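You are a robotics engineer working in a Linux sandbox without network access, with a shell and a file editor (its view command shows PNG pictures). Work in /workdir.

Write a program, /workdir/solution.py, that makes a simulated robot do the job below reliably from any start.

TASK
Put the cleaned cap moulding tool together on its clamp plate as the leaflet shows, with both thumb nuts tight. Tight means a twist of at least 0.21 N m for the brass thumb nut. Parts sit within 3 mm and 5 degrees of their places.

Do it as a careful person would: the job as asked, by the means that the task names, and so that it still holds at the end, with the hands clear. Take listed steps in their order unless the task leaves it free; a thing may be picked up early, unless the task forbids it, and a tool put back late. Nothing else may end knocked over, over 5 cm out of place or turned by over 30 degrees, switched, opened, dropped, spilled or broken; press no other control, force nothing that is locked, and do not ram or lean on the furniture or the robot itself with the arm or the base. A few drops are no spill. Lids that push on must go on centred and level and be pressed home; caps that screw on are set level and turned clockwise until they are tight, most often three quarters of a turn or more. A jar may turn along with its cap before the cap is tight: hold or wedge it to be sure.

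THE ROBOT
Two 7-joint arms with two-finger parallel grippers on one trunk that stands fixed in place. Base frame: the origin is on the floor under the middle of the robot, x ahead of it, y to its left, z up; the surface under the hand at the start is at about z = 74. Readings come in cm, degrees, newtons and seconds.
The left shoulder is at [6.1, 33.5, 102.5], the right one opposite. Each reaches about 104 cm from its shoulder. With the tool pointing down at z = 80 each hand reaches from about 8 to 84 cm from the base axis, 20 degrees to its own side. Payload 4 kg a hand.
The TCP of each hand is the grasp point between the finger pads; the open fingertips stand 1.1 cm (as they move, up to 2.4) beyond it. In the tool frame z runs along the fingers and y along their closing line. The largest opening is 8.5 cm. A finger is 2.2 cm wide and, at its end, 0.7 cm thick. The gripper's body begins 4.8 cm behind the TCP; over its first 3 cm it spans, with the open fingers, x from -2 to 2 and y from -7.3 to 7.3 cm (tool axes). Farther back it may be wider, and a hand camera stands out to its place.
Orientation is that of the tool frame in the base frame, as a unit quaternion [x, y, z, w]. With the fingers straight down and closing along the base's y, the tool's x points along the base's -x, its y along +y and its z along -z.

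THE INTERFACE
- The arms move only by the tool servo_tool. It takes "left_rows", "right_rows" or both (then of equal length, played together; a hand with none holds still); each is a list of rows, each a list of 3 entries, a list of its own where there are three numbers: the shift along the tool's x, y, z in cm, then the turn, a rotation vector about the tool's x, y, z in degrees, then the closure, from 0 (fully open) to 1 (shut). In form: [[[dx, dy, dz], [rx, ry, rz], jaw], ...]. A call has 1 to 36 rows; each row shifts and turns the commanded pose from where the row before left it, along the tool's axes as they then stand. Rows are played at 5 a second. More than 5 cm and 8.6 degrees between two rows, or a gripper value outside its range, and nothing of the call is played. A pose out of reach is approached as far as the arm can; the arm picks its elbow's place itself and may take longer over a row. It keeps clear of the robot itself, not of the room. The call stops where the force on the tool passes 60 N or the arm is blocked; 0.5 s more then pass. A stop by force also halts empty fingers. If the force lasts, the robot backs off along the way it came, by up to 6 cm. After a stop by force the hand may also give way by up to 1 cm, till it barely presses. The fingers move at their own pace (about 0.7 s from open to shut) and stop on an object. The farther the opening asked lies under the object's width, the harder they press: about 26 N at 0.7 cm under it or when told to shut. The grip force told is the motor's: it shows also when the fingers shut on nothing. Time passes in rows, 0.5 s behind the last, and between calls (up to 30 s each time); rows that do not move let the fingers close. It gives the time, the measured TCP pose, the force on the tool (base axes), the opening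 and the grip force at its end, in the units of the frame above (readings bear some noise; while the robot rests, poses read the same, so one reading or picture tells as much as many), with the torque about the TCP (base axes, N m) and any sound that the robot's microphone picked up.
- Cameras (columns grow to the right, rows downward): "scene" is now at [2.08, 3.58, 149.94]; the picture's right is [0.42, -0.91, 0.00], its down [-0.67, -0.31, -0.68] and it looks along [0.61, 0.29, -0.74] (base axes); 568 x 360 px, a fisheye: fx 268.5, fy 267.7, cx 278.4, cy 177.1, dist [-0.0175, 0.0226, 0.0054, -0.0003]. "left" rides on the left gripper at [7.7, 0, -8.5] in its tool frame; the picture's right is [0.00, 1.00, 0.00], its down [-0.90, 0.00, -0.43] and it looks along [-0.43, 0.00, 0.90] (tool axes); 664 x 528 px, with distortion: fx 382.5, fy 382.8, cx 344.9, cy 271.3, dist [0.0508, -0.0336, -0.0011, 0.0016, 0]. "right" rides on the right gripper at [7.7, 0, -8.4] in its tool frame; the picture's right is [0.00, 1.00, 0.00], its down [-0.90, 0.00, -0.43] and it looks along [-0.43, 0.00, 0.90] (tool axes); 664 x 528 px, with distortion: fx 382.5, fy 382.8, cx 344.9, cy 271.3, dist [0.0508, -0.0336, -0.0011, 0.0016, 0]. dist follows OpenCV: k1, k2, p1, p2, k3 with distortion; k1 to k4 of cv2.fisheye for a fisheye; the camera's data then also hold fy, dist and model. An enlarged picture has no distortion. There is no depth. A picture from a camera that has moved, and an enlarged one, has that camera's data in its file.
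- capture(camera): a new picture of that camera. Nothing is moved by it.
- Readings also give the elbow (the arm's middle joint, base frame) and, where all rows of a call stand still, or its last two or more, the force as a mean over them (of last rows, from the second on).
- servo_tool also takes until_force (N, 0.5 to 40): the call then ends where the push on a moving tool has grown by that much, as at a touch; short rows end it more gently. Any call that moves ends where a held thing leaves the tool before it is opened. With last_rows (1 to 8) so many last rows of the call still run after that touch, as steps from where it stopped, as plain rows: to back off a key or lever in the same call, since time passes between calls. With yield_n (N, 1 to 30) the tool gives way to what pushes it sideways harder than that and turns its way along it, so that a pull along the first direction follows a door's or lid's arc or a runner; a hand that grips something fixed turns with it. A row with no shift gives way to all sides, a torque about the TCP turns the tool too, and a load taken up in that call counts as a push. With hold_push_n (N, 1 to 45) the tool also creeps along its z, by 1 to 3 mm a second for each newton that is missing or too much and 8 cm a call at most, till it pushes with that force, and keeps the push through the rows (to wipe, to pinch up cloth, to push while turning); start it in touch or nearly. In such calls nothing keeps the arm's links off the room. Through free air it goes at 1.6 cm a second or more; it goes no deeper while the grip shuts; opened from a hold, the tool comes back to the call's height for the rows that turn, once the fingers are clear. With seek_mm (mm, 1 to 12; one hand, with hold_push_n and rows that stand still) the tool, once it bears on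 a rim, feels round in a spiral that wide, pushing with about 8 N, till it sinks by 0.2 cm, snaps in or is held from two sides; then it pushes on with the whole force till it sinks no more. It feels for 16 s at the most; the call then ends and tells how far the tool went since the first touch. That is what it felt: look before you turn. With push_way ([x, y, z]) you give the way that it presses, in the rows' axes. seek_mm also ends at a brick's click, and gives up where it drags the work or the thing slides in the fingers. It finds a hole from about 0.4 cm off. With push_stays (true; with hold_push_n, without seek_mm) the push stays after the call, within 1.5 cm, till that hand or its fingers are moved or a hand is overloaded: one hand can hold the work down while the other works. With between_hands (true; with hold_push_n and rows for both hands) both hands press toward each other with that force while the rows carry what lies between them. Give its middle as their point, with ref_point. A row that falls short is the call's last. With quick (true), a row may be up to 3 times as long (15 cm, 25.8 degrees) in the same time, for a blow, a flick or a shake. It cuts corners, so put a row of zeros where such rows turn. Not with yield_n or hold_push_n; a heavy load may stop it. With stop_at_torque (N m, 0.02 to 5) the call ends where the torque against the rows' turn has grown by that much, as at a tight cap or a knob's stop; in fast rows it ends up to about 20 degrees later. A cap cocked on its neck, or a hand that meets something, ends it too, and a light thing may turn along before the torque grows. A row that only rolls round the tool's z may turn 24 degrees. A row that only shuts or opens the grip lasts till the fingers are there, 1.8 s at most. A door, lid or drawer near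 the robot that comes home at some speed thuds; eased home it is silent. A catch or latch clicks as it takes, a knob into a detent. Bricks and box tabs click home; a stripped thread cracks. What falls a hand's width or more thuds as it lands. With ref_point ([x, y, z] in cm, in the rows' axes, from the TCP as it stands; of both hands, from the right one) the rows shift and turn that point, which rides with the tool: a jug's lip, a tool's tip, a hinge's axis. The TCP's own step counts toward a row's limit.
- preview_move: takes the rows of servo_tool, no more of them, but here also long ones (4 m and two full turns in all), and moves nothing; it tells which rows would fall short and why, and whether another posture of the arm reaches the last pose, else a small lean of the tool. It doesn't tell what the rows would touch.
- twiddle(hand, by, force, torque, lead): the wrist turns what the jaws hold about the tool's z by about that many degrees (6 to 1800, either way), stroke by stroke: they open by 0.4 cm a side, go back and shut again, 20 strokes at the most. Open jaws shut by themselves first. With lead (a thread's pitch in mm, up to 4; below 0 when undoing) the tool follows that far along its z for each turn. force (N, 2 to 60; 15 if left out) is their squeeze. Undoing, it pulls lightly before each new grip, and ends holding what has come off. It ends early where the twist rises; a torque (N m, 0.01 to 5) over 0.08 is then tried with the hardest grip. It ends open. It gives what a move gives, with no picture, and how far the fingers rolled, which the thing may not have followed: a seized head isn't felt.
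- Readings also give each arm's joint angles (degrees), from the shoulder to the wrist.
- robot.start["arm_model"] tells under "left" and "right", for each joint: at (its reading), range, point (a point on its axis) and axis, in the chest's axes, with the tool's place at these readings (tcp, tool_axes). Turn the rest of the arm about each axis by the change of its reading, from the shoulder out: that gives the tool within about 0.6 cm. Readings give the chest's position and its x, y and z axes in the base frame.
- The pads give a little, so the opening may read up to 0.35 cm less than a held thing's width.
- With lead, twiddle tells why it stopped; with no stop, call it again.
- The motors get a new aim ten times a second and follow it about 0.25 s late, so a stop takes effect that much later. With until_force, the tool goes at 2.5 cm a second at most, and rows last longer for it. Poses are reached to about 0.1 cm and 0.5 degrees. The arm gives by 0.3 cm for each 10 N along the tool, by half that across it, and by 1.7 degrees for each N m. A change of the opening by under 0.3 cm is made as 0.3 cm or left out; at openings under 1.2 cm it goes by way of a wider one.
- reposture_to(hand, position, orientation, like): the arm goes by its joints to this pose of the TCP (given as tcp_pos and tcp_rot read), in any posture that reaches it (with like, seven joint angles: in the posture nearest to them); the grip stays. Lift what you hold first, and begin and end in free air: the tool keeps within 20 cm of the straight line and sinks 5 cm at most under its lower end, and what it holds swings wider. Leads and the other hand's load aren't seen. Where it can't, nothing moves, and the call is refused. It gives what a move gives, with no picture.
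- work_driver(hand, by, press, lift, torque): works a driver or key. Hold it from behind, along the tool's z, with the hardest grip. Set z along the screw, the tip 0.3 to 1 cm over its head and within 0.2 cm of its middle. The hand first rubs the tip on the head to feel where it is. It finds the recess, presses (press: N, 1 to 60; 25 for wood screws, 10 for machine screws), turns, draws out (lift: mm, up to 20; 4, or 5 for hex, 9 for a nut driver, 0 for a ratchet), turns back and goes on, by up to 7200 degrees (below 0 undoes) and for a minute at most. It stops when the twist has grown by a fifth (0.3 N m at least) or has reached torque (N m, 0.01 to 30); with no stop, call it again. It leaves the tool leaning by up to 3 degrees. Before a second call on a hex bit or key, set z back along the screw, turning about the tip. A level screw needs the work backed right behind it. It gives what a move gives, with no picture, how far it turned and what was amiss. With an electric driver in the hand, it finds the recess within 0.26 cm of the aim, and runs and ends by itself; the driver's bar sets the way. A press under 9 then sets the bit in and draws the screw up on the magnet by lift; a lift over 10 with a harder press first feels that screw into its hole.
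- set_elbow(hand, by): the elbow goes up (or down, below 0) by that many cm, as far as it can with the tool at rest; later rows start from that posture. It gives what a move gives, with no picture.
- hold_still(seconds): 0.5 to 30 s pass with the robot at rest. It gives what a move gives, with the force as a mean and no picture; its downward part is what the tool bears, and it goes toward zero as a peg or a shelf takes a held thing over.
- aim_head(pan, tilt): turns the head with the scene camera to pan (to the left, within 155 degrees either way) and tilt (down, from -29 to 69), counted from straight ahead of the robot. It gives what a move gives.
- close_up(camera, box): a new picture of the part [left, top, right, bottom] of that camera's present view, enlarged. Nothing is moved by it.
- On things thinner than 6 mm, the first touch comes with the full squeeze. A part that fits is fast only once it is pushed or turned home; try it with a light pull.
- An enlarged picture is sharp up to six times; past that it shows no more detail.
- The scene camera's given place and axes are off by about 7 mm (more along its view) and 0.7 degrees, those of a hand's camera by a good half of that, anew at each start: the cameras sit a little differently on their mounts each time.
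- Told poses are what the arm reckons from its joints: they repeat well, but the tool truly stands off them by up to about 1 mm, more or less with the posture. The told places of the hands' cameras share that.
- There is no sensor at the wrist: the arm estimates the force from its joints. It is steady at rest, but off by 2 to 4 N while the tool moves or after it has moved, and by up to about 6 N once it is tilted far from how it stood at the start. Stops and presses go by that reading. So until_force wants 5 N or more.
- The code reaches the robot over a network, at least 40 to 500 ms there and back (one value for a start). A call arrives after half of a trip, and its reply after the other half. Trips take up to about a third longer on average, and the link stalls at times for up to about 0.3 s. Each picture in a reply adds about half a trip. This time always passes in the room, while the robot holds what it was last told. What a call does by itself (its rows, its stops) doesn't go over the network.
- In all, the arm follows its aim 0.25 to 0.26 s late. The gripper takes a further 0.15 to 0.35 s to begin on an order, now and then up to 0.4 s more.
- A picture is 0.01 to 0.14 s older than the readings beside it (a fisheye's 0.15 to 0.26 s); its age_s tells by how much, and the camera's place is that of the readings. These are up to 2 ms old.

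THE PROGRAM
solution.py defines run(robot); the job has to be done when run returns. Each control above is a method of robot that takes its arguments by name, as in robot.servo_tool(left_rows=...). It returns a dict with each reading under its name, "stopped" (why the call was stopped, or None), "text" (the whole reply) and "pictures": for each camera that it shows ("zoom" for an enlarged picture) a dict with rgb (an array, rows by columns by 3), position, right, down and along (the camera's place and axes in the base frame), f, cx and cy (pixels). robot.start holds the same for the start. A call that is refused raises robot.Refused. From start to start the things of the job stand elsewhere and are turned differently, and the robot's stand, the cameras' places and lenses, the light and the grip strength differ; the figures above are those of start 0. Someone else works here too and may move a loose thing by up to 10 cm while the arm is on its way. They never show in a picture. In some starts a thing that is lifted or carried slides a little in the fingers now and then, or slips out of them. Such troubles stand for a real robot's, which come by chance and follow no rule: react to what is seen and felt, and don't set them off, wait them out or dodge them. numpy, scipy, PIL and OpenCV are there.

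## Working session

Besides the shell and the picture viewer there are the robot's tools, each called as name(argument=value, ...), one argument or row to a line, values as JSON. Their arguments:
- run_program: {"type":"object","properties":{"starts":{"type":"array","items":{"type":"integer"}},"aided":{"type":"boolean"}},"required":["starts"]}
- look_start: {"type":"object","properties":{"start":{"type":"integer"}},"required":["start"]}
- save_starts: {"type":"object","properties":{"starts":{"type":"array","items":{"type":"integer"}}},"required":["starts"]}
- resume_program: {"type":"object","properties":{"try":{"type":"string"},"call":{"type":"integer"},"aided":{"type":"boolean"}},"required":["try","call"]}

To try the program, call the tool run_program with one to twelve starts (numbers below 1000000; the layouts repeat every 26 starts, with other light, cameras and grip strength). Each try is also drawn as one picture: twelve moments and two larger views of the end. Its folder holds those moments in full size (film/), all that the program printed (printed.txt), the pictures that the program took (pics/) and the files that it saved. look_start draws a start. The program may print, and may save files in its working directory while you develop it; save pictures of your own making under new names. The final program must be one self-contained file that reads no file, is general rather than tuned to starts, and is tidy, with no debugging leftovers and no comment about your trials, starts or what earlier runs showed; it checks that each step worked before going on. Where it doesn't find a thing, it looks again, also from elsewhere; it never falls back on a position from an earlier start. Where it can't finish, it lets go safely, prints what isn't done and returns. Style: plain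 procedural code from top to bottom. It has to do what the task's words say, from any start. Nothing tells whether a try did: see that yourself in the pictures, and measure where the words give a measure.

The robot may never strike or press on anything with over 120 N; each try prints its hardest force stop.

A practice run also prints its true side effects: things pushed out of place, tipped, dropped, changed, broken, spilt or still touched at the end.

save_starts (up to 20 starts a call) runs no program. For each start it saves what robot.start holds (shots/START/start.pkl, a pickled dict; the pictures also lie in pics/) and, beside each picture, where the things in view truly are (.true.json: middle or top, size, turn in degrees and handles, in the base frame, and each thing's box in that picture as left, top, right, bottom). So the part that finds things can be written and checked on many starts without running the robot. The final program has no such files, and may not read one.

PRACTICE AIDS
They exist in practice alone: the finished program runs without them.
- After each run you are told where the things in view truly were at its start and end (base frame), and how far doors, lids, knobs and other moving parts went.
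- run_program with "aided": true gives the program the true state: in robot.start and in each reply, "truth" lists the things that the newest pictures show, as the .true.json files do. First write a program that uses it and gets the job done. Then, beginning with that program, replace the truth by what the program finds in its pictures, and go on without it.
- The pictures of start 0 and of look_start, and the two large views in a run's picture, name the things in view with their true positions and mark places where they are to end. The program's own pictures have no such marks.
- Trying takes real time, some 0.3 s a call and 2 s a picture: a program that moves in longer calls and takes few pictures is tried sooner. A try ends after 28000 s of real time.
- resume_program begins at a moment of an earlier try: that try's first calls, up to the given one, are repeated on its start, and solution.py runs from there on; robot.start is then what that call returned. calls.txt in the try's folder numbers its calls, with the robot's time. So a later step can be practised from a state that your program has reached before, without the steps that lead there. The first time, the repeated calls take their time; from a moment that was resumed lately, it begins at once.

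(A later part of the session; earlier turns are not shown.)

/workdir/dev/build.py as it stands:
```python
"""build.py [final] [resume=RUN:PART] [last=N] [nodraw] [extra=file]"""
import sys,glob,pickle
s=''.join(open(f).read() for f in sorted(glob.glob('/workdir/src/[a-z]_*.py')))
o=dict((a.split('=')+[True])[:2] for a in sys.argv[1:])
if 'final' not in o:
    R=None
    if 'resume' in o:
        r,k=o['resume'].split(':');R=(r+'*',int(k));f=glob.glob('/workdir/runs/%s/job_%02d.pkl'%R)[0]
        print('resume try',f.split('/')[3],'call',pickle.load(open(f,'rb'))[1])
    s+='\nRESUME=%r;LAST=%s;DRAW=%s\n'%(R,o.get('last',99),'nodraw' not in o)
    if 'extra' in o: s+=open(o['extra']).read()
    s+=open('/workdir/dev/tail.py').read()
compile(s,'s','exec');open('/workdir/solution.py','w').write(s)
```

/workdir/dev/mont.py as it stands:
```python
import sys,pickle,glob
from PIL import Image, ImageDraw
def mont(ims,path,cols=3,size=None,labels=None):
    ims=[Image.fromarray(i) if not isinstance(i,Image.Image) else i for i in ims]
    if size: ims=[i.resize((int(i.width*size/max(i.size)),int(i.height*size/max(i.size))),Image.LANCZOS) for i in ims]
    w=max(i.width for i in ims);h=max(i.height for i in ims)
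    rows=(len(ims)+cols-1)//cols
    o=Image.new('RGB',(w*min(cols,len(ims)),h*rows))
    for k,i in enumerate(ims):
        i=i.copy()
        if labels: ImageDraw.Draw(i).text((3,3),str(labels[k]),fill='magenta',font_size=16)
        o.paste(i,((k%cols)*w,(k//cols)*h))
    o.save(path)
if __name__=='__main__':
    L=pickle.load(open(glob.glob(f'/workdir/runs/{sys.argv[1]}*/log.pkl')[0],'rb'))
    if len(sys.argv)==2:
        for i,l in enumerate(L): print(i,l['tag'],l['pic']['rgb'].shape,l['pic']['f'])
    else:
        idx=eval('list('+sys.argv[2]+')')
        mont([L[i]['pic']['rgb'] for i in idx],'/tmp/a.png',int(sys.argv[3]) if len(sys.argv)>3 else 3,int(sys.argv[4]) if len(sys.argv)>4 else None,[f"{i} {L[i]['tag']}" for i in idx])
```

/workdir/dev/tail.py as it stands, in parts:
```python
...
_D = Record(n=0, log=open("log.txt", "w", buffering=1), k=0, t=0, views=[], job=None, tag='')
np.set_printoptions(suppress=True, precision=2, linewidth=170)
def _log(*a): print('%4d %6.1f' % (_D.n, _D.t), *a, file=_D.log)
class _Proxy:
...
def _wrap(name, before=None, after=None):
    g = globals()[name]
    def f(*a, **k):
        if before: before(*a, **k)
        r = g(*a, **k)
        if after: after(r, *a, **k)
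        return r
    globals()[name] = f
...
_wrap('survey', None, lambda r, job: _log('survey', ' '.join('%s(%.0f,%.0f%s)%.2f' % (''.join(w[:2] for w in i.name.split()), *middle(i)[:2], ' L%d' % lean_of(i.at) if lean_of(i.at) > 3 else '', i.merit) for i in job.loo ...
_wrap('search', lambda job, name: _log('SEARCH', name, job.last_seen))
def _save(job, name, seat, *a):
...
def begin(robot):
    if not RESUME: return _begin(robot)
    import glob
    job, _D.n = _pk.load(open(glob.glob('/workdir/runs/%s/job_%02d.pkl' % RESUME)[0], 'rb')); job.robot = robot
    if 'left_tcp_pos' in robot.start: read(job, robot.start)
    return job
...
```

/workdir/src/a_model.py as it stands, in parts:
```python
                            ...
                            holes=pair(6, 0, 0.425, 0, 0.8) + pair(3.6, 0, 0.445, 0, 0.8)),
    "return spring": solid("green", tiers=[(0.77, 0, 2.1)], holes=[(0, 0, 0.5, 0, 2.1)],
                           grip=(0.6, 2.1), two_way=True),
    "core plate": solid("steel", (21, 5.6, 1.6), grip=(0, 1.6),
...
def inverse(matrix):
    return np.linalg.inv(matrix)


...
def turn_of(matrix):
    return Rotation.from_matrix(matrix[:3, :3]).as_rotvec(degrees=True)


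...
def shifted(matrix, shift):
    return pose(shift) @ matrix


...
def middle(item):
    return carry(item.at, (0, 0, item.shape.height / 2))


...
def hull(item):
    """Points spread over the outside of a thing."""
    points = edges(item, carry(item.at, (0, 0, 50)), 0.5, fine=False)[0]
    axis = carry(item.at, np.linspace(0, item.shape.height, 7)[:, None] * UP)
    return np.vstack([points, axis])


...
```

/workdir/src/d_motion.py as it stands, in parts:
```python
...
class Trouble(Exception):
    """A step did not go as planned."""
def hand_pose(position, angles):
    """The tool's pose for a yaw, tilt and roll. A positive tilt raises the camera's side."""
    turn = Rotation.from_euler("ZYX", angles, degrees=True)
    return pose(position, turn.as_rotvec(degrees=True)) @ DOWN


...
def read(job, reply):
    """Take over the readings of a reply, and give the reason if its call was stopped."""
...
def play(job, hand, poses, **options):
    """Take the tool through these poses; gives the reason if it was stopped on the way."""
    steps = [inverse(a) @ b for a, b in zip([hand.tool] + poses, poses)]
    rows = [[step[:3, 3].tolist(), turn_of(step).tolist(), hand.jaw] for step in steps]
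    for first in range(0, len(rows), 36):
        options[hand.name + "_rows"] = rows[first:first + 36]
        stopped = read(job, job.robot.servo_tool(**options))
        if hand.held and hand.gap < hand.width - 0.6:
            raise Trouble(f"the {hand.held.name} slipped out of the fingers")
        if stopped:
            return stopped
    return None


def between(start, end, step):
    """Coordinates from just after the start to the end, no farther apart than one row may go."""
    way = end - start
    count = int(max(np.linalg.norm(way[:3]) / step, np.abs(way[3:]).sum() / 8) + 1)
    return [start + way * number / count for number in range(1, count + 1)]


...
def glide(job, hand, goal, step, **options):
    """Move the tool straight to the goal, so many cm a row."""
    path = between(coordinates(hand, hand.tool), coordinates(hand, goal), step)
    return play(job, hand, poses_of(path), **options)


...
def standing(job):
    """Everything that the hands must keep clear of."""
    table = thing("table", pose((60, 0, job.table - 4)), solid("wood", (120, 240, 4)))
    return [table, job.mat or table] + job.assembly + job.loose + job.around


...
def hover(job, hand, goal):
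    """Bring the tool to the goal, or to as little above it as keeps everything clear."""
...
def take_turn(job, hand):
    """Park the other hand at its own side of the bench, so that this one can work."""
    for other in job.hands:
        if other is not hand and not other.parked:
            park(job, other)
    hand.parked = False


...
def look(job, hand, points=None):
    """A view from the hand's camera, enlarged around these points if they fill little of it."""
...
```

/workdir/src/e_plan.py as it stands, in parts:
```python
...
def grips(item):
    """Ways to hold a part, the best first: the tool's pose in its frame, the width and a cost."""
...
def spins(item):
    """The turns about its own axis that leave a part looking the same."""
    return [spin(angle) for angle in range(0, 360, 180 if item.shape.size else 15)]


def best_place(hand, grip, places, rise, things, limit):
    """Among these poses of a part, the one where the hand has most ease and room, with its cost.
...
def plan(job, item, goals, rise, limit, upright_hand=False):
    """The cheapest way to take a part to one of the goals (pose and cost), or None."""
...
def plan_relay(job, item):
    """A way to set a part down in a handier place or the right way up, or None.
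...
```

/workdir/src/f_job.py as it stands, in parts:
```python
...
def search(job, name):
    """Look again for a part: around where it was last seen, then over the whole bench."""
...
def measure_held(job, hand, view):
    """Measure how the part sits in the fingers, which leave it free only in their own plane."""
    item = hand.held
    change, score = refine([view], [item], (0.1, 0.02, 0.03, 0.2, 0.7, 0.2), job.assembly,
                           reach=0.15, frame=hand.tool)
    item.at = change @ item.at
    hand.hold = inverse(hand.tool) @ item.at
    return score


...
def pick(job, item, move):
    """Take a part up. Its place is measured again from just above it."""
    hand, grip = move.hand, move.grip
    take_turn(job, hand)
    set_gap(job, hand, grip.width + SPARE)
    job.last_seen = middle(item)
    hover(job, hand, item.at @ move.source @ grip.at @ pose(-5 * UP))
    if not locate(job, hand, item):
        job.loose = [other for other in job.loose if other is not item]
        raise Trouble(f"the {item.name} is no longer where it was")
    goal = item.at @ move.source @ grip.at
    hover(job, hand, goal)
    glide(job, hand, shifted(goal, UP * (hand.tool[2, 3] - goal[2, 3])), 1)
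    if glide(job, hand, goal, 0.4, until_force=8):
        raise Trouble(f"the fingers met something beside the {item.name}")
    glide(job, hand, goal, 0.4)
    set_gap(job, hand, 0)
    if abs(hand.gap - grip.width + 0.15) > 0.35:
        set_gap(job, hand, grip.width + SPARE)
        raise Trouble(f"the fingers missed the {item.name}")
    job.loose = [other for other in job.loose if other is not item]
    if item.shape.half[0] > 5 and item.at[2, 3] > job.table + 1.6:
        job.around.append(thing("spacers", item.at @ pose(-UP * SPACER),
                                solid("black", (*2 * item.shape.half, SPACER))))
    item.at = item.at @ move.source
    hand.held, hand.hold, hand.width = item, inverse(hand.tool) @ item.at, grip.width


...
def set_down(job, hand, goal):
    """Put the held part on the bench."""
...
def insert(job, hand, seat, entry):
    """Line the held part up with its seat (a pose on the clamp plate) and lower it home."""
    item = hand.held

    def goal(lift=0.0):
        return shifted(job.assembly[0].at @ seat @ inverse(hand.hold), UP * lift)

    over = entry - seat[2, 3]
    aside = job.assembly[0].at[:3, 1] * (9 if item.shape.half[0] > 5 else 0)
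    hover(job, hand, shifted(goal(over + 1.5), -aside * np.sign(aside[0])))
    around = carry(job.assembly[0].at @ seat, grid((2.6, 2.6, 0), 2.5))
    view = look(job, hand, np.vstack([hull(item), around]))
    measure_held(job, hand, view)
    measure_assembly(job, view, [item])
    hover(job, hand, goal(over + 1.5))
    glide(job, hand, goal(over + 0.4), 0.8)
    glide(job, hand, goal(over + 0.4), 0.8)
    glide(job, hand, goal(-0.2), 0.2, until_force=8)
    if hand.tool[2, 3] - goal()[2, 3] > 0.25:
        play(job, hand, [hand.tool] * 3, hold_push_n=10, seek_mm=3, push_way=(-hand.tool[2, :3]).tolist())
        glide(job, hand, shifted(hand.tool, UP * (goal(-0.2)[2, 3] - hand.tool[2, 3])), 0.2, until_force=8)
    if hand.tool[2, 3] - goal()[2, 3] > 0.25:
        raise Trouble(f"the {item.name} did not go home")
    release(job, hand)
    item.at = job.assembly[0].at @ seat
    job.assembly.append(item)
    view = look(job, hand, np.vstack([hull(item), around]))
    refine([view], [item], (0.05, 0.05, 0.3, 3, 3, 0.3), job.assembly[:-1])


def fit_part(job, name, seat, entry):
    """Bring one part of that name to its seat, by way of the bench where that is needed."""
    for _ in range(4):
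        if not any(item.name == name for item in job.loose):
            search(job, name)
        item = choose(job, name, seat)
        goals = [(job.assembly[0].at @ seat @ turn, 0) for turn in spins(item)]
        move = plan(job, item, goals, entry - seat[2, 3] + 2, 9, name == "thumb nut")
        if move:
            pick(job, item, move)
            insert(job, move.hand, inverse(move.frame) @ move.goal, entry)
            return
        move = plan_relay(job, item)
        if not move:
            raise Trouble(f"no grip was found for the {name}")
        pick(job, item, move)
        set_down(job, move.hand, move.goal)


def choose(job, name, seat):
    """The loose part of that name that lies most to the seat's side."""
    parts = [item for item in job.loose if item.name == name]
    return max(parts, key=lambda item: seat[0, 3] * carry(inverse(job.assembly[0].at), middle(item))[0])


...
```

View /tmp/a.png

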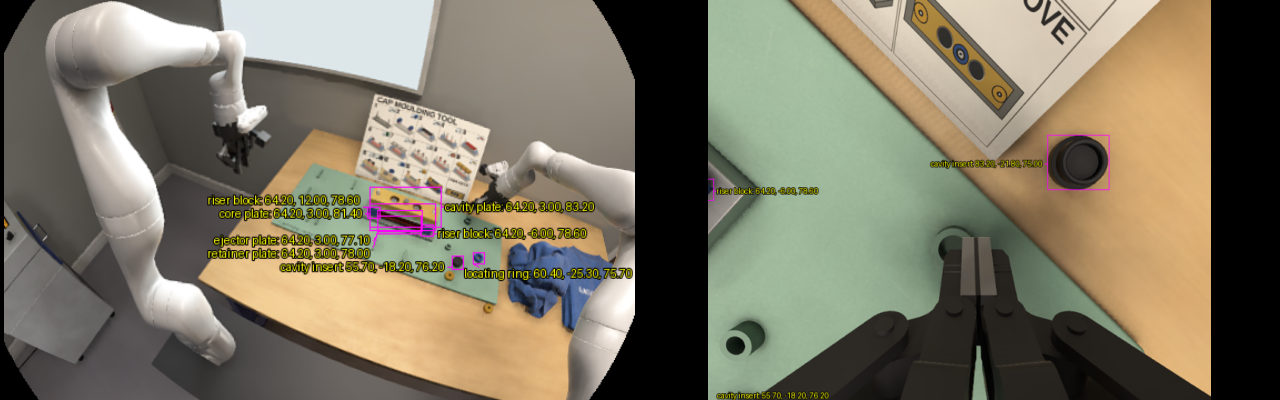

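View /tmp/b.png

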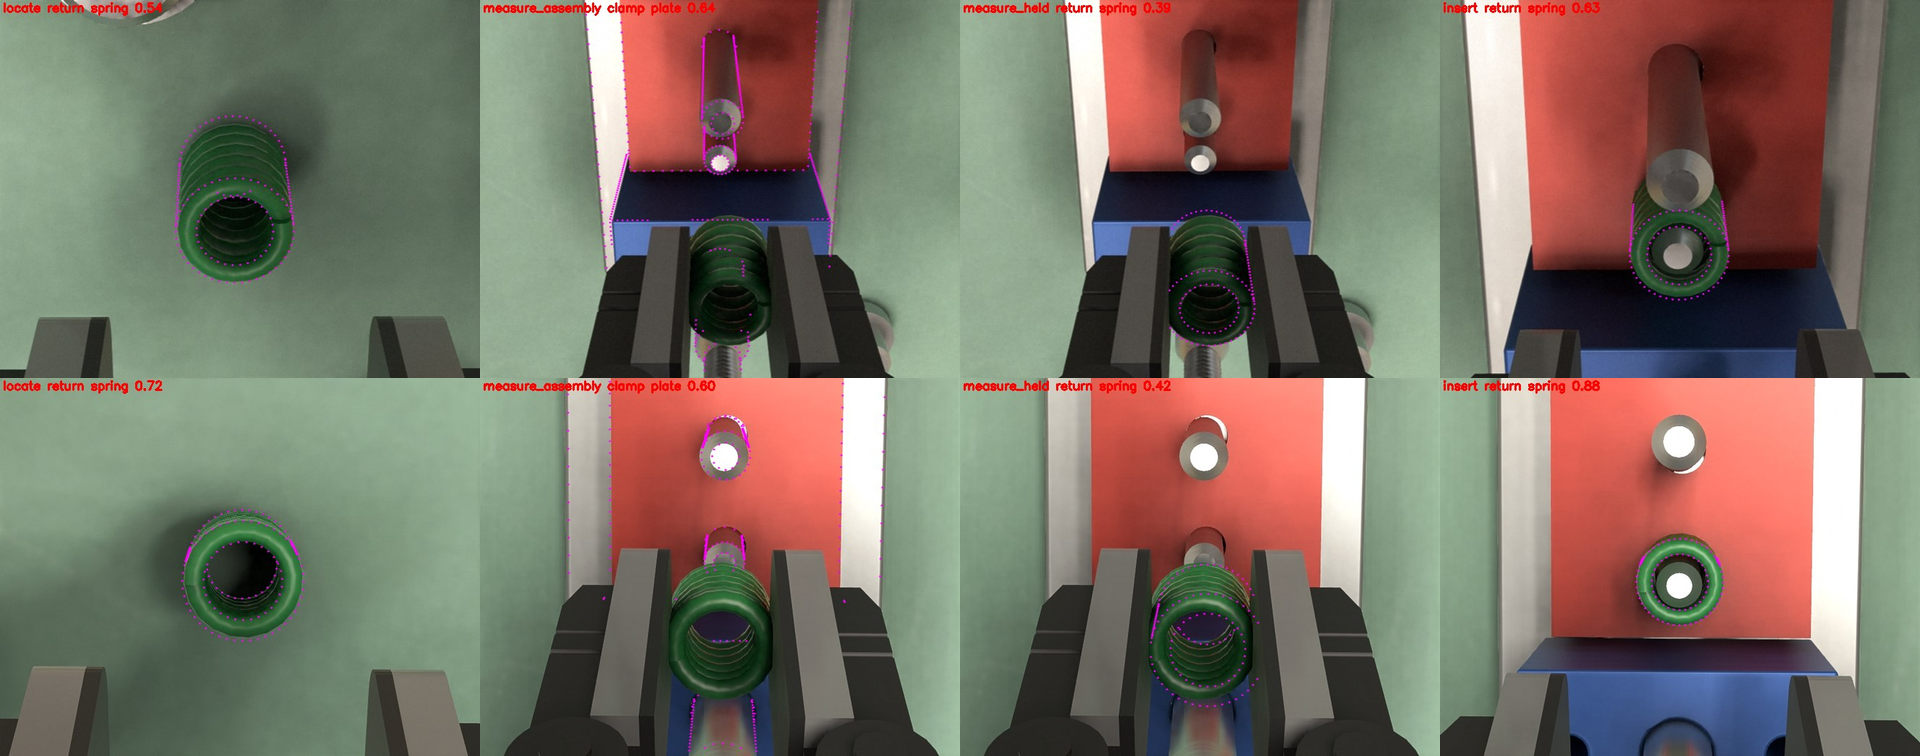

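```bash
cd /workdir; python - <<'E'
def edit(p):
    global s,path
    if path: open(path,'w').write(s)
    path=p and '/workdir/'+p
    if p: s=open(path).read()
path=None
def rep(a,b):
    global s
    assert a in s,a
    s=s.replace(a,b)
edit('src/a_model.py')
rep('tiers=[(0.77, 0, 2.1)], holes=[(0, 0, 0.5, 0, 2.1)]','tiers=[(0.745, 0, 2.05)], holes=[(0, 0, 0.48, 0, 2.05)]');rep('grip=(0.6, 2.1)','grip=(0.6, 2.05)')
edit('src/d_motion.py')
rep('''            raise Trouble(f"the {hand.held.name} slipped out of the fingers")''','''            lost, hand.held = hand.held, None
            job.last_seen = middle(lost)
            raise Trouble(f"the {lost.name} slipped out of the fingers")''')
edit('src/f_job.py')
rep('''    item.at = item.at @ move.source
    hand.held, hand.hold, hand.width = item, inverse(hand.tool) @ item.at, grip.width
''','''    hand.held, hand.hold, hand.width = item, inverse(hand.tool) @ item.at @ move.source, grip.width
    # The pads have turned the part square to themselves and drawn it to the middle.
    hand.hold[:3, :3], hand.hold[1, 3] = grip.at[:3, :3].T, 0
    item.at = hand.tool @ hand.hold
''')
rep("(0.1, 0.02, 0.03, 0.2, 0.7, 0.2)","(0.1, 0.04, 0.03, 0.15, 0.5, 0.2)")
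rep('''    if hand.tool[2, 3] - goal()[2, 3] > 0.25:
        play''','''    if item.name == "thumb nut":
        hand.held = None
        for _ in range(8):
            if read(job, job.robot.twiddle(hand=hand.name, by=1800, force=20, torque=0.3, lead=1.25)):
                break
        hand.held = item
    elif hand.tool[2, 3] - goal()[2, 3] > 0.25:
        play''')
a=s.index('def fit_part');b=s.index('def choose')
s=s[:a]+'''def advance(job, name, seat, entry):
    """Take a part of that name to its seat, or else to a handier place; tells if it is home."""
    if not any(item.name == name for item in job.loose):
        search(job, name)
    item = choose(job, name, seat)
    goals = [(job.assembly[0].at @ seat @ turn, 0) for turn in spins(item)]
    move = plan(job, item, goals, entry - seat[2, 3] + 2, 9, name == "thumb nut")
    if move:
        pick(job, item, move)
        insert(job, move.hand, inverse(move.frame) @ move.goal, entry)
        return True
    move = plan_relay(job, item)
    if not move:
        raise Trouble(f"no grip was found for the {name}")
    pick(job, item, move)
    set_down(job, move.hand, move.goal)
    return False


def fit_part(job, name, seat, entry):
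    """Bring one part of that name to its seat, in spite of mishaps; tells if that worked."""
    for _ in range(6):
        try:
            if advance(job, name, seat, entry):
                return True
        except Trouble as trouble:
            print(f"Trouble: {trouble}.")
            if any(hand.held for hand in job.hands):
                raise
    return False


'''+s[b:]
edit('dev/tail.py')
rep("_wrap('search'","""def _res(r, job, hand, goal, step, **k):
    if RES and not r and step < 1: _log('   res', (hand.tool[:3, 3] - goal[:3, 3]), turn_of(hand.tool @ inverse(goal)), 'F', hand.force)
_wrap('glide', None, _res)
_print = print
def print(*a, **k):
    if 'file' not in k: _log('PRINT', *a)
    _print(*a, **k)
_wrap('search'""")
rep("def _log(*a): print(","import builtins\ndef _log(*a): builtins.print(")
rep("_print = print\n","_print = builtins.print\n")
edit('dev/build.py')
rep("DRAW=%s\\n'%(R,o.get('last',99),'nodraw' not in o)","DRAW=%s;RES=%s\\n'%(R,o.get('last',99),'nodraw' not in o,'res' in o)")
edit(None)
E
cat > dev/ed.py <<'E'
"""tiny edit helper: from ed import *; edit('src/x.py'); rep(a,b); between(a,b,new); done()"""
class F: path=None; s=''
def edit(p):
    if F.path: open(F.path,'w').write(F.s)
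    F.path=p and '/workdir/'+p
    if p: F.s=open(F.path).read()
def rep(a,b):
    assert a in F.s,a
    F.s=F.s.replace(a,b)
def span(a,b,new):
    i=F.s.index(a);j=F.s.index(b,i+1) if b else len(F.s);F.s=F.s[:i]+new+F.s[j:]
def done(): edit(None)
E
cat > dev/lg.sh <<'E'
#!/bin/bash
# lg.sh RUN [grep pattern]
cat /workdir/runs/$1*/log.txt | grep -v "^  File\|^    [a-z~^]" | sed 's/  */ /g; s/the force on the tool changed by as much as was asked; the[ a-z]*/TOUCH/; s/stopped in //; s/measure_//; s/d(tool) //' | grep -E "${2:-.}" | cut -c1-${3:-260}
E
chmod +x dev/lg.sh; python dev/build.py resume=010:16 res
```

```text
resume try 010_start0 call 303
```

resume_program(
  try="010_start0",
  call=303,
)

```text
start 0: the program ran to its end; ended at 1168 s after 195 calls; force stops 0; side effects: none; picture: runs/011_start0/film.png
truly, at the start (base frame, cm): ejector plate middle [53.7, 28.5, 76.5], turned -90.0 degrees; retainer plate middle [52.2, 3.0, 76.4], turned -90.0 degrees; core plate middle [63.2, 28.5, 76.8], turned -90.0 degrees; cavity plate middle [73.0, 28.5, 77.0], turned -90.0 degrees; riser block middle [52.2, 15.8, 77.2], turned -90.0 degrees; ejector pin middle [74.0, -19.9, 78.4], turned -90.0 degrees; return spring middle [73.5, -6.0, 76.3], turned -150.0 degrees; core insert middle [69.3, -12.4, 76.2], turned -26.0 degrees; stripper ring middle [65.2, -26.2, 75.6], turned -91.0 degrees; cavity insert middle [55.7, -18.2, 76.2], turned 0.0 degrees; riser block middle [52.2, -9.8, 77.2], turned -90.0 degrees; ejector pin middle [74.0, -30.7, 78.4], turned -90.0 degrees; return spring middle [71.2, -25.8, 76.3], turned 161.0 degrees; core insert middle [69.8, -22.1, 76.2], turned 2.0 degrees; stripper ring middle [77.6, -24.0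, 75.6], turned 26.0 degrees; cavity insert middle [82.4, -33.7, 75.0], turned -33.0 degrees
truly, at the end (base frame, cm): ejector plate middle [64.2, 3.0, 77.1], turned -90.0 degrees; retainer plate middle [64.2, 3.0, 78.0], turned -90.0 degrees; core plate middle [64.2, 3.0, 81.4], turned -90.0 degrees; cavity plate middle [64.3, 3.0, 83.2], turned -90.0 degrees; riser block middle [64.2, 12.0, 78.6], turned -90.0 degrees; cavity insert middle [64.3, -0.6, 84.2], turned -12.0 degrees; riser block middle [64.2, -6.0, 78.6], turned -90.0 degrees; cavity insert middle [26.4, -43.6, 75.0], turned -96.0 degrees; sprue bush middle [64.3, 3.0, 84.0], turned -78.0 degrees; locating ring middle [64.3, 3.0, 84.7], turned -105.0 degrees; brass thumb nut middle [50.2, -16.6, 75.9], turned -114.0 degrees; brass thumb nut middle [64.2, -6.0, 84.9], turned -161.0 degrees; clamp plate middle [64.2, 3.0, 80.6], turned -90.0 degrees; green kit board middle [62.2, 3.0, 75.2], turned -90.0 degrees; moulding tool leaflet middle [89.2, 3.0, 87.3], turned -90.0 degrees; blue t-shirt middle [59.3, -47.1, 78.6], its own corners (two of the hem, then the upper outer ends) [[63.6, -37.3, 74.2], [61.8, -40.5, 74.1], [55.3, -37.4, 77.1], [56.8, -37.5, 74.4]], the middle of its top edge [57.2, -53.0, 81.9], 12% lying open
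Trouble: the cavity insert slipped out of the fingers.
Trouble: the fingers missed the cavity insert.
Trouble: the fingers missed the cavity insert.
Trouble: the fingers missed the cavity insert.
Trouble: the cavity insert slipped out of the fingers.
Trouble: no grip was found for the cavity insert.
Trouble: no grip was found for the cavity insert.
Trouble: the thumb nut did not go home.
ERR Trouble('the thumb nut did not go home')
```

```bash
cd /workdir; ls runs | tail -2; dev/lg.sh 011
```

```text
010_start0
011_start0
 303 0.0 == part 16 cavity insert -3.6 cpu 1
 303 0.0 PICK cavity insert [ 82.45 -33.62 75.03] lean 0 right cost 1.1 [-165. 20.] -> [ 64.2 -0.9 87. -90. 20. -0. ]
 307 608.7 fit locate cavity insert q0.87 [0.01 0.04 0.03] r [-0.01 -0. -0. ] px/cm 75
 310 614.5 res [ 0.06 0. -0.07] [ 0.14 -0.09 0.18] F [0.4 1.4 0. ]
 311 615.6 res [-0.05 -0.03 0.15] [-0.25 -0.14 -0.24] F [-1. 0.9 -2.8]
 312 617.6 gap 3.4 w 3.4 hold err [0.05 0. 0.06] elbow [ 43.71 -35.59 121.11] J [-3.2, 63.8, -0.4, 52.9, -7.9, 44.4, 22.6]
 313 620.3 servo_tool {} STOP row 9 (right hand): the held thing left the tool; the commanded pose is now the | F [-0.8, -0.9, -0.9] M [0.13, -0.08, 0.0] z [74.99, -20.75, 83.41] gap 0.0 | 
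 313 620.3 PRINT Trouble: the cavity insert slipped out of the fingers.
 313 620.3 PICK cavity insert [ 55.72 -18.14 76.28] lean 0 right cost 0.2 [-75. 10.] -> [ 64.2 -0.7 86.9 -90. 10. -0. ]
 316 625.6 fit locate cavity insert q0.86 [-0.02 -0.01 0.04] r [-0. 0.02 -0. ] px/cm 83
 319 631.2 res [-0.1 -0.07 -0.03] [-0.36 -0.06 0.14] F [0.5 0.7 0.1]
 320 632.3 res [0.09 0.03 0.09] [0.19 0.09 0.14] F [-0.2 0.7 -0.6]
 321 634.0 gap 3.36 w 3.4 hold err [-0.02 0. 0.06] elbow [ 37.3 -36.2 130.39] J [-4.8, 48.9, -25.7, 89.2, 12.4, 46.0, 83.6]
 323 637.7 fit held cavity insert q0.72 [0.02 0. 0.11] r [0.01 0.28 0. ] px/cm 79
 323 637.7 fit assembly clamp plate q0.64 [-0.06 -0.04 -0. ] r [ 0.07 -0. -0.42] px/cm 46
 325 642.8 res [-0.01 -0.05 0.05] [-0.15 -0.19 -0.05] F [ 1.3 0.9 -2.1]
 326 643.9 res [-0. -0.05 0.09] [-0.23 -0.15 0.45] F [ 1.3 0.3 -2.7]
 327 646.8 servo_tool {'until_force': 8} STOP row 9 (right hand): TOUCH| F [-1.0, 0.7, 0.5] M [-0.12, -0.07, 0.03] z [64.23, -0.76, 87.28] gap 3.32 | 
 327 646.8 release cavity insert in frame [-3.59 -0.01 8.1 ] F [-1. 0.7 0.5] gap 3.32
 330 651.4 fit insert cavity insert q0.83 [ 0. 0.03 -0.01] r [-0.15 0.02 -0.03] px/cm 80
 330 651.4 == part 17 cavity insert 3.6 cpu 3
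 330 651.4 SEARCH cavity insert [ 55.72 -18.14 76.28]
 374 725.6 PICK cavity insert [ 82.3 -25.1 74.58] lean 0 right cost 1.1 [-150. 20.] -> [ 64.2 6.3 87. -89.6 20. -0. ]
 378 738.2 fit locate cavity insert q0.53 [ 0.01 0.02 -0. ] r [-0. 0.01 -0. ] px/cm 74
 381 744.5 res [-0.02 -0.02 0.04] [0.2 0.15 0.07] F [ 1.2 -0.6 -0.8]
 382 745.6 res [-0.03 -0.01 0.03] [0.2 0.15 0.07] F [ 1.2 -0.7 -0.8]
 384 749.1 PRINT Trouble: the fingers missed the cavity insert.
 384 749.1 PICK cavity insert [ 82.44 -25.05 74.58] lean 0 right cost 0.9 [-150. 20.] -> [ 64.2 6.3 87. -89.6 20. -0. ]
 387 752.6 fit locate cavity insert q0.53 [ 0.01 0.01 -0.01] r [ 0. -0. 0.] px/cm 73
 390 758.2 res [0.04 0.01 0.02] [0.11 0.49 0.06] F [ 0.3 0.3 -1.5]
 391 760.1 res [-0.06 0.17 -0.07] [-0.07 -0.16 0. ] F [-0.1 0.3 -2. ]
 393 763.7 PRINT Trouble: the fingers missed the cavity insert.
 393 763.7 PICK cavity insert [ 82.56 -24.93 74.59] lean 0 right cost 0.9 [-150. 20.] -> [ 64.2 6.3 87. -89.6 20. -0. ]
 396 767.3 fit locate cavity insert q0.50 [ 0.01 0.02 -0.01] r [0. 0.01 0. ] px/cm 73
 399 772.9 res [-0.06 0.01 -0.06] [-0.05 0.08 0.14] F [-0.4 1.1 -0.3]
 400 774.0 res [-0.05 0.03 0.02] [-0.05 -0.01 -0.35] F [-1.1 2.3 -1.5]
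 402 777.8 PRINT Trouble: the fingers missed the cavity insert.
 402 777.8 PICK cavity insert [ 82.58 -24.71 74.6 ] lean 0 right cost 0.9 [-150. 20.] -> [ 64.2 6.3 87. -89.6 20. -0. ]
 405 781.4 fit locate cavity insert q0.50 [ 0.01 -0. 0.01] r [0. 0.01 0. ] px/cm 73
 408 787.2 res [0. 0.02 0.05] [ 0.03 0.02 -0.22] F [ 0.2 -1.3 -0.7]
 409 788.4 res [ 0.01 -0.01 -0.07] [-0.07 0.09 0.25] F [ 0.6 -0.6 -2.2]
 410 790.0 gap 3.0 w 3.4 hold err [-0.05 0. 0.11] elbow [ 44.7 -34.49 118.99] J [-1.4, 67.1, -11.0, 47.1, 0.6, 48.6, 28.5]
 412 795.0 fit held cavity insert q0.40 [ 0.01 -0.04 0.02] r [-0.01 0.04 -0.01] px/cm 84
 412 795.0 fit assembly clamp plate q0.55 [ 0. -0.01 -0. ] r [-0.27 0. 0.76] px/cm 46
 414 799.1 res [-0.01 -0.07 -0.04] [ 0.23 0.27 -0.31] F [ 0. 0.4 -2.5]
 415 800.1 res [-0.03 0.04 0.01] [-0.09 -0.48 0.21] F [ 0.3 1.2 -3.1]
 416 802.7 servo_tool {'until_force': 8} STOP row 8 (right hand): TOUCH| F [-0.1, 1.4, 0.5] M [-0.14, 0.11, -0.01] z [64.32, 6.29, 87.77] gap 3.0 | 
 417 820.2 servo_tool {'hold_push_n': 10, 'seek_mm': 3} STOP | F [1.3, -1.4, 5.2] M [0.02, 0.34, 0.13] z [64.08, 6.63, 87.8] gap 2.76 | the right tool went since the first touch: [-0.23, 0.34, 0.02]
 417 820.2 PRINT Trouble: the cavity insert slipped out of the fingers.
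 417 820.2 SEARCH cavity insert [64.05 6.97 84.81]
 463 921.3 PRINT Trouble: no grip was found for the cavity insert.
 463 921.3 PRINT Trouble: no grip was found for the cavity insert.
 463 921.3 == part 18 locating ring 0.0 cpu 48
 463 921.3 PICK locating ring [ 60.42 -25.23 75.78] lean 0 right cost 0.4 [-89.9 10. ] -> [ 64.1 2.9 86.9 -105.4 10. -0. ]
 467 935.9 fit locate locating ring q0.84 [-0.02 0.01 0.01] r [-0. -0.02 -0. ] px/cm 83
 470 941.7 res [ 0.02 0.03 -0.09] [ 0.24 0.17 -0.14] F [ 2.1 1.8 -0.1]
 471 942.7 res [0.01 0.01 0.11] [ 0. -0.39 -0.19] F [ 0.8 -0.7 0.4]
 472 944.3 gap 3.2 w 3.2 hold err [-0.01 0. 0.1 ] elbow [ 38.1 -40.01 128.77] J [-11.3, 51.6, -24.0, 84.3, 12.0, 46.3, 77.7]
 474 948.4 fit held locating ring q0.71 [-0.03 -0.02 0.04] r [ 0.08 -0.17 0.03] px/cm 84
 474 948.4 fit assembly clamp plate q0.55 [-0.01 0.05 0. ] r [ 0.04 0. -0.2 ] px/cm 45
 476 952.8 res [-0.08 -0. -0.04] [ 0.13 0.39 -0.4 ] F [ 1.5 1.1 -0.4]
 477 954.0 res [0.03 0.05 0.11] [ 0.02 -0.31 0.2 ] F [ 1.2 -0.5 -0.9]
 478 957.3 res [ 0.06 -0.08 0.22] [-0.09 0.04 0.14] F [-0.1 2.1 2.7]
 478 957.3 release locating ring in frame [-0.09 -0.06 9.02] F [-0.1 2.1 2.7] gap 3.2
 481 960.9 fit insert locating ring q0.71 [ 0.01 0.06 -0.08] r [-3.72 -1.96 -0.67] px/cm 80
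 481 960.9 == part 19 thumb nut -9.0 cpu 50
 481 960.9 PICK thumb nut [ 44.59 -31.24 74.68] lean 0 right cost 1.3 [-180. 0.] -> [ 64.2 -6. 87.3 -90.2 0. -0. ]
 484 967.0 fit locate thumb nut q0.56 [-0. 0.02 -0.02] r [ 0.02 -0. 0. ] px/cm 86
 487 972.9 res [-0.05 -0.02 -0.07] [ 0.1 -0.12 0.01] F [2. 0.9 0.3]
 488 974.0 res [0.1 0.02 0.07] [-0.13 0.34 0.01] F [ 1. 0.8 -0.2]
 489 975.6 gap 2.92 w 2.96 hold err [-0.06 0. 0.06] elbow [ 31. -31.69 136.3 ] J [4.2, 36.5, 2.2, 117.4, -2.8, 26.5, 0.1]
 491 980.1 fit held thumb nut q0.71 [-0.05 -0.01 -0.06] r [-0.03 0.14 0. ] px/cm 78
 491 980.1 fit assembly clamp plate q0.63 [-0.04 0.01 -0.03] r [-0. 0. -0.14] px/cm 44
 493 984.0 res [0.02 0.01 0.08] [ 0.22 0.37 -0.13] F [1.2 0.3 0.3]
 494 985.2 res [-0.04 0.11 -0.07] [-0.02 -0.36 0.36] F [ 0.2 2. -0.1]
 495 988.4 servo_tool {'until_force': 8} STOP row 12 (right hand): TOUCH| F [0.6, 0.2, 1.2] M [0.04, 0.12, 0.1] z [64.2, -5.92, 88.06] gap 2.92 | 
 496 1054.0 twiddle {'hand': 'right', 'by': 1800, 'force': 20, 'torque': 0.3, 'lead': 1.25} STOP | F [1.1, 1.2, 0.0] M [-0.2, 0.21, 0.04] z [64.2, -6.01, 87.89] gap 4.4 | fingers rolled: 960.0 / strokes: 6
 497 1113.8 twiddle {'hand': 'right', 'by': 1800, 'force': 20, 'torque': 0.3, 'lead': 1.25} STOP | F [1.2, 1.3, 0.0] M [-0.21, 0.26, 0.06] z [64.23, -6.01, 87.72] gap 4.44 | fingers rolled: 720.0 / strokes: 5
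 498 1168.0 twiddle {'hand': 'right', 'by': 1800, 'force': 20, 'torque': 0.3, 'lead': 1.25} STOP the twist at the wrist rose to the torque asked for | F [0.2, -0.2, 0.1] M [-0.01, 0.11, 0.21] z [64.26, -5.92, 87.65] gap 4.44 | fingers rolled: 515.0 / strokes: 
 498 1168.0 PRINT Trouble: the thumb nut did not go home.
 498 1168.0 Traceback (most recent call last):
 ~~~~^^^^^^^^^^^^^^^
 ~~~~~~~^^^^^^^^^^^^^^^^^^^^^^^^
<run_path>.Trouble: the thumb nut did not go home
 498 1168.0 PRINT ERR Trouble('the thumb nut did not go home')
 498 1168.0 end cpu 51
```

```bash
cd /workdir; python - <<'E'
import sys,glob;sys.path.insert(0,'/workdir/dev')
from mont import *
F=[glob.glob('/workdir/runs/011_start0/fit_%s*.jpg'%p)[0] for p in('307','316','323_measure_held','330','378','412_measure_held','484','491_measure_held','481')]
mont([Image.open(f) for f in F],'/tmp/a.png',3,600)
E
grep twiddle runs/011_start0/log.txt | tail -1 | cut -c200-
```

```text
64.26, -5.92, 87.65] gap 4.44 | fingers rolled: 515.0 / strokes: 5 / stopped: the twist at the wrist rose to the torque asked for
```

View /tmp/a.png

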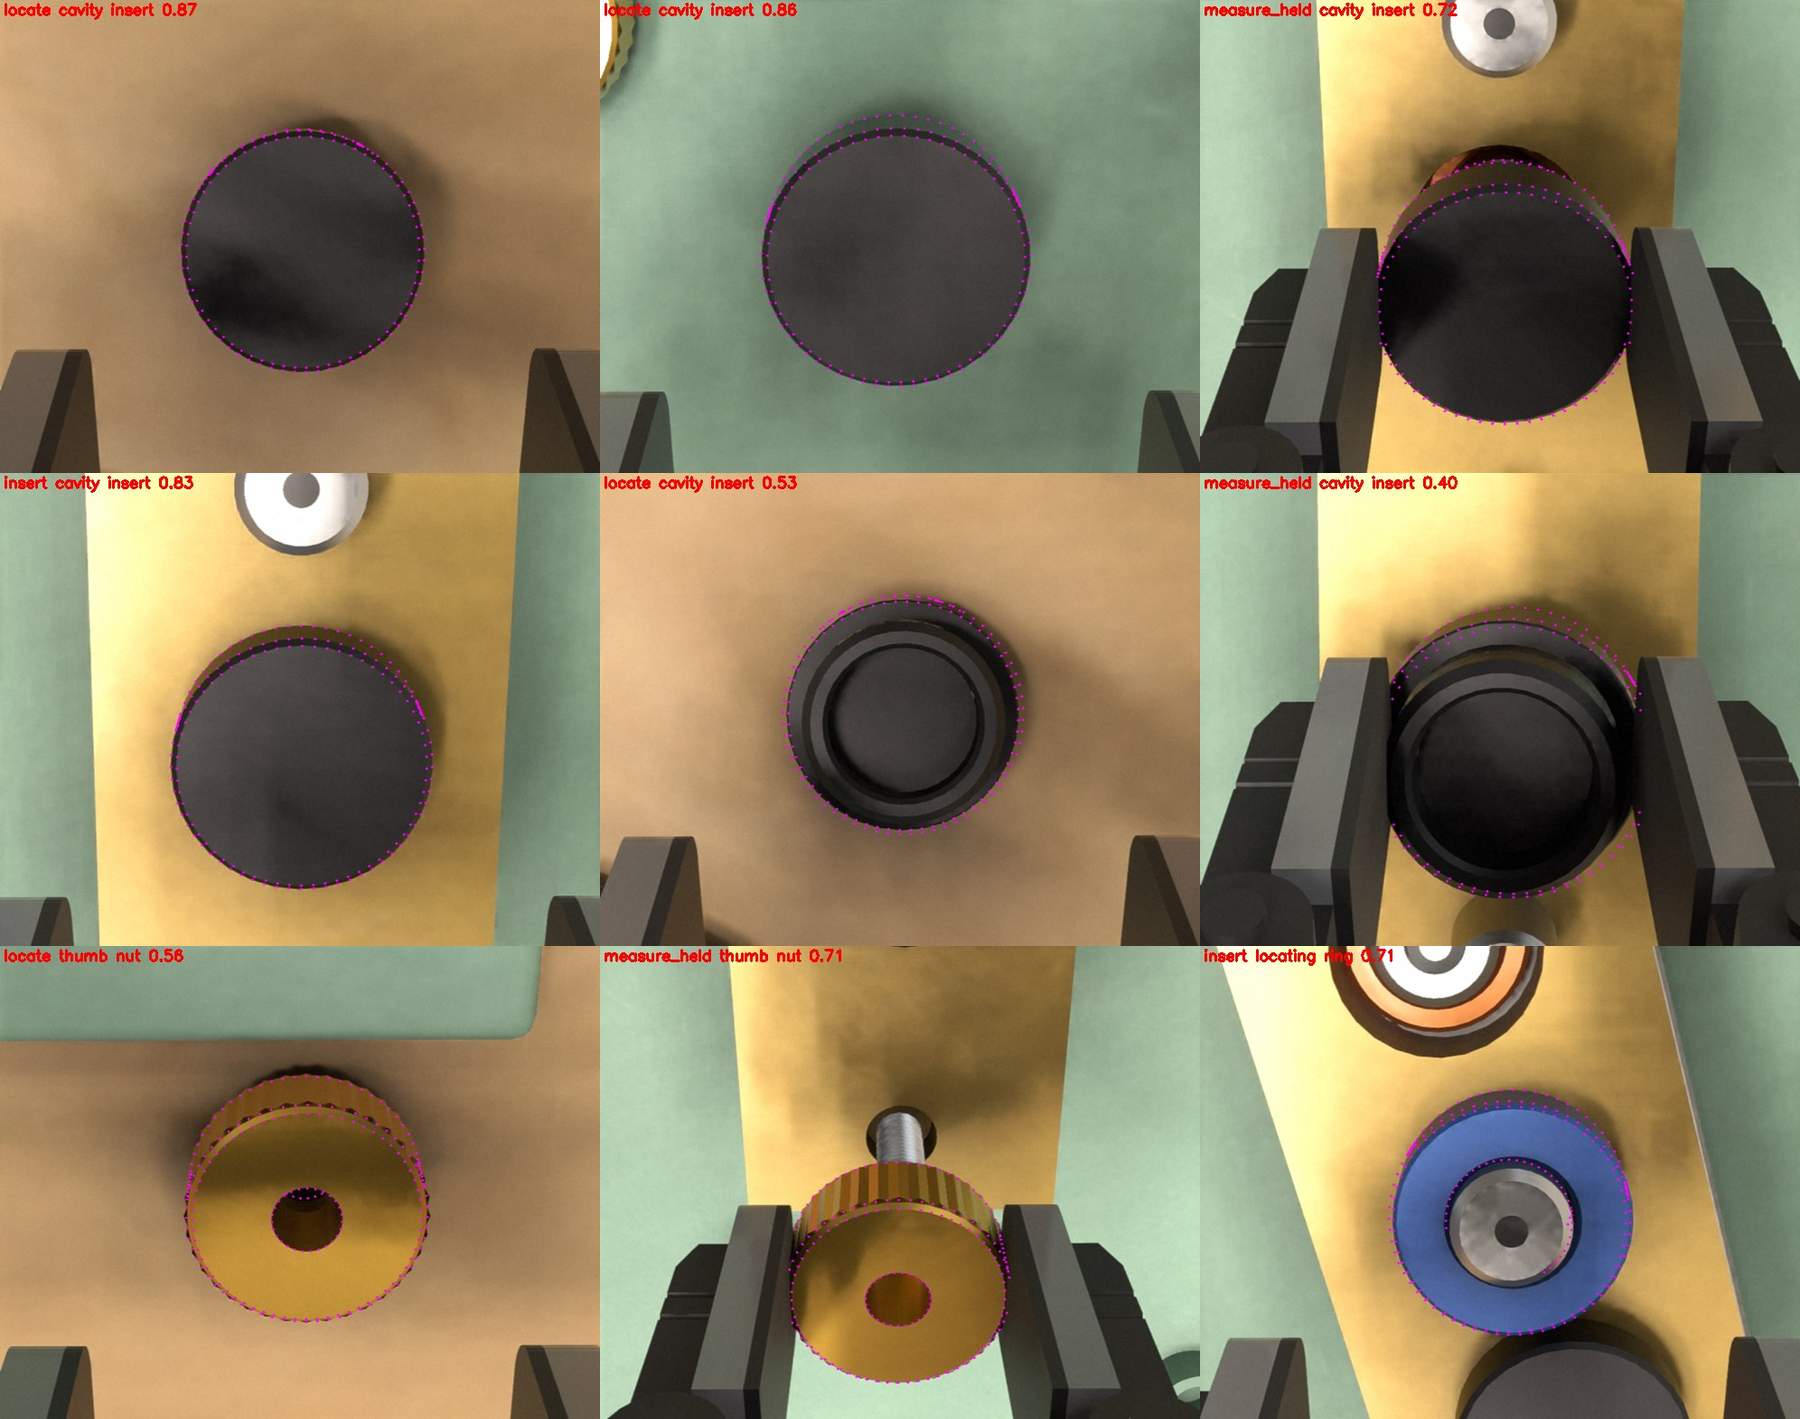

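```bash
cd /workdir; cat > dev/x1.py <<'E'
def fit_part(job,name,seat,entry):
    if _D.k>16: return
    hand=job.hands[0];take_turn(job,hand)
    hover(job,hand,hand_pose((64,0,93),(-90,0,0)))
    T0=hand.tool.copy();aim=np.zeros(3)
    def step(d,n,still=0):
        nonlocal aim
        d=np.array(d,float);aim=aim+d
        read(job,job.robot.servo_tool(right_rows=[[((d/n)@T0[:3,:3]).tolist(),[0,0,0],hand.jaw]]*n+[[[0,0,0],[0,0,0],hand.jaw]]*still))
        _log('step',d,n,still,'err',hand.tool[:3,3]-T0[:3,3]-aim,turn_of(hand.tool@inverse(T0)),hand.force)
    def rest(t):
        read(job,job.robot.hold_still(seconds=t));_log('   rest',t,'err',hand.tool[:3,3]-T0[:3,3]-aim,turn_of(hand.tool@inverse(T0)),hand.force)
    rest(.5);rest(2)
    for i in range(3):
        step((0,0,-2),5);rest(1);step((0,0,2),5)
    for i in range(2):
        step((0,0,-2),10,3);step((0,0,2),10,3)
    for i in range(6): step((0.05,0,0),1)
    for i in range(3): step((0,0,0),1)
    for i in range(4): step((0,-0.03,0),1)
    for i in range(4): step((0,0,-0.2),1)
    # grip test on the near insert
    item=min([i for i in job.loose if i.name=='cavity insert'],key=lambda i:i.at[0,3])
    for tilt in (20,0):
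        g=[g for g in grips(item) if g.tilt==tilt][0]
        src,_=best_place(hand,g,[(item.at@t,0) for t in spins(item)],5,[o for o in standing(job) if o is not item],99)
        m=Record(hand=hand,grip=g,goal=src,cost=0,source=inverse(item.at)@src)
        pick(job,item,m);T=hand.tool
        for k in range(3):
            glide(job,hand,shifted(T,(0,0,2.5)),1);glide(job,hand,shifted(T,(-4,-12,3)),3);glide(job,hand,shifted(T,(0,0,2.5)),3)
            measure_held(job,hand,look(job,hand,hull(item)));_log('gap',hand.gap,'hold',hand.hold[:3,3])
        set_down(job,hand,src)
E
python dev/build.py resume=010:16 extra=dev/x1.py last=16
```

```text
resume try 010_start0 call 303
```

resume_program(
  try="010_start0",
  call=303,
)

```text
start 0: the program ran to its end; ended at 728 s after 76 calls; force stops 0; side effects: none; picture: runs/012_start0/film.png
truly, at the start (base frame, cm): ejector plate middle [53.7, 28.5, 76.5], turned -90.0 degrees; retainer plate middle [52.2, 3.0, 76.4], turned -90.0 degrees; core plate middle [63.2, 28.5, 76.8], turned -90.0 degrees; cavity plate middle [73.0, 28.5, 77.0], turned -90.0 degrees; riser block middle [52.2, 15.8, 77.2], turned -90.0 degrees; ejector pin middle [74.0, -19.9, 78.4], turned -90.0 degrees; return spring middle [73.5, -6.0, 76.3], turned -150.0 degrees; core insert middle [69.3, -12.4, 76.2], turned -26.0 degrees; stripper ring middle [65.2, -26.2, 75.6], turned -91.0 degrees; cavity insert middle [55.7, -18.2, 76.2], turned 0.0 degrees; riser block middle [52.2, -9.8, 77.2], turned -90.0 degrees; ejector pin middle [74.0, -30.7, 78.4], turned -90.0 degrees; return spring middle [71.2, -25.8, 76.3], turned 161.0 degrees; core insert middle [69.8, -22.1, 76.2], turned 2.0 degrees; stripper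 ring middle [77.6, -24.0, 75.6], turned 26.0 degrees; cavity insert middle [82.4, -33.7, 75.0], turned -33.0 degrees
truly, at the end (base frame, cm): ejector plate middle [64.2, 3.0, 77.1], turned -90.0 degrees; retainer plate middle [64.2, 3.0, 78.0], turned -90.0 degrees; core plate middle [64.2, 3.0, 81.4], turned -90.0 degrees; cavity plate middle [64.2, 3.0, 83.2], turned -90.0 degrees; riser block middle [64.2, 12.0, 78.6], turned -90.0 degrees; ejector pin middle [64.2, 6.6, 80.3], turned -90.0 degrees; core insert middle [64.2, 6.6, 82.5], turned -57.0 degrees; stripper ring middle [64.3, -0.5, 82.6], turned -121.0 degrees; cavity insert middle [52.9, -26.6, 76.2], turned 3.0 degrees; riser block middle [64.2, -6.0, 78.6], turned -90.0 degrees; ejector pin middle [64.2, -0.6, 80.4], turned -60.0 degrees; core insert middle [64.2, -0.6, 82.5], turned 2.0 degrees; stripper ring middle [64.2, 6.7, 82.6], turned 56.0 degrees; cavity insert middle [82.4, -33.7, 75.0], turned -33.0 degrees; sprue bush middle [64.2, 3.0, 84.0], turned -73.0 degrees; locating ring middle [60.4, -25.3, 75.7], turned -90.0 degrees
ERR Trouble('the cavity insert slipped out of the fingers')
```

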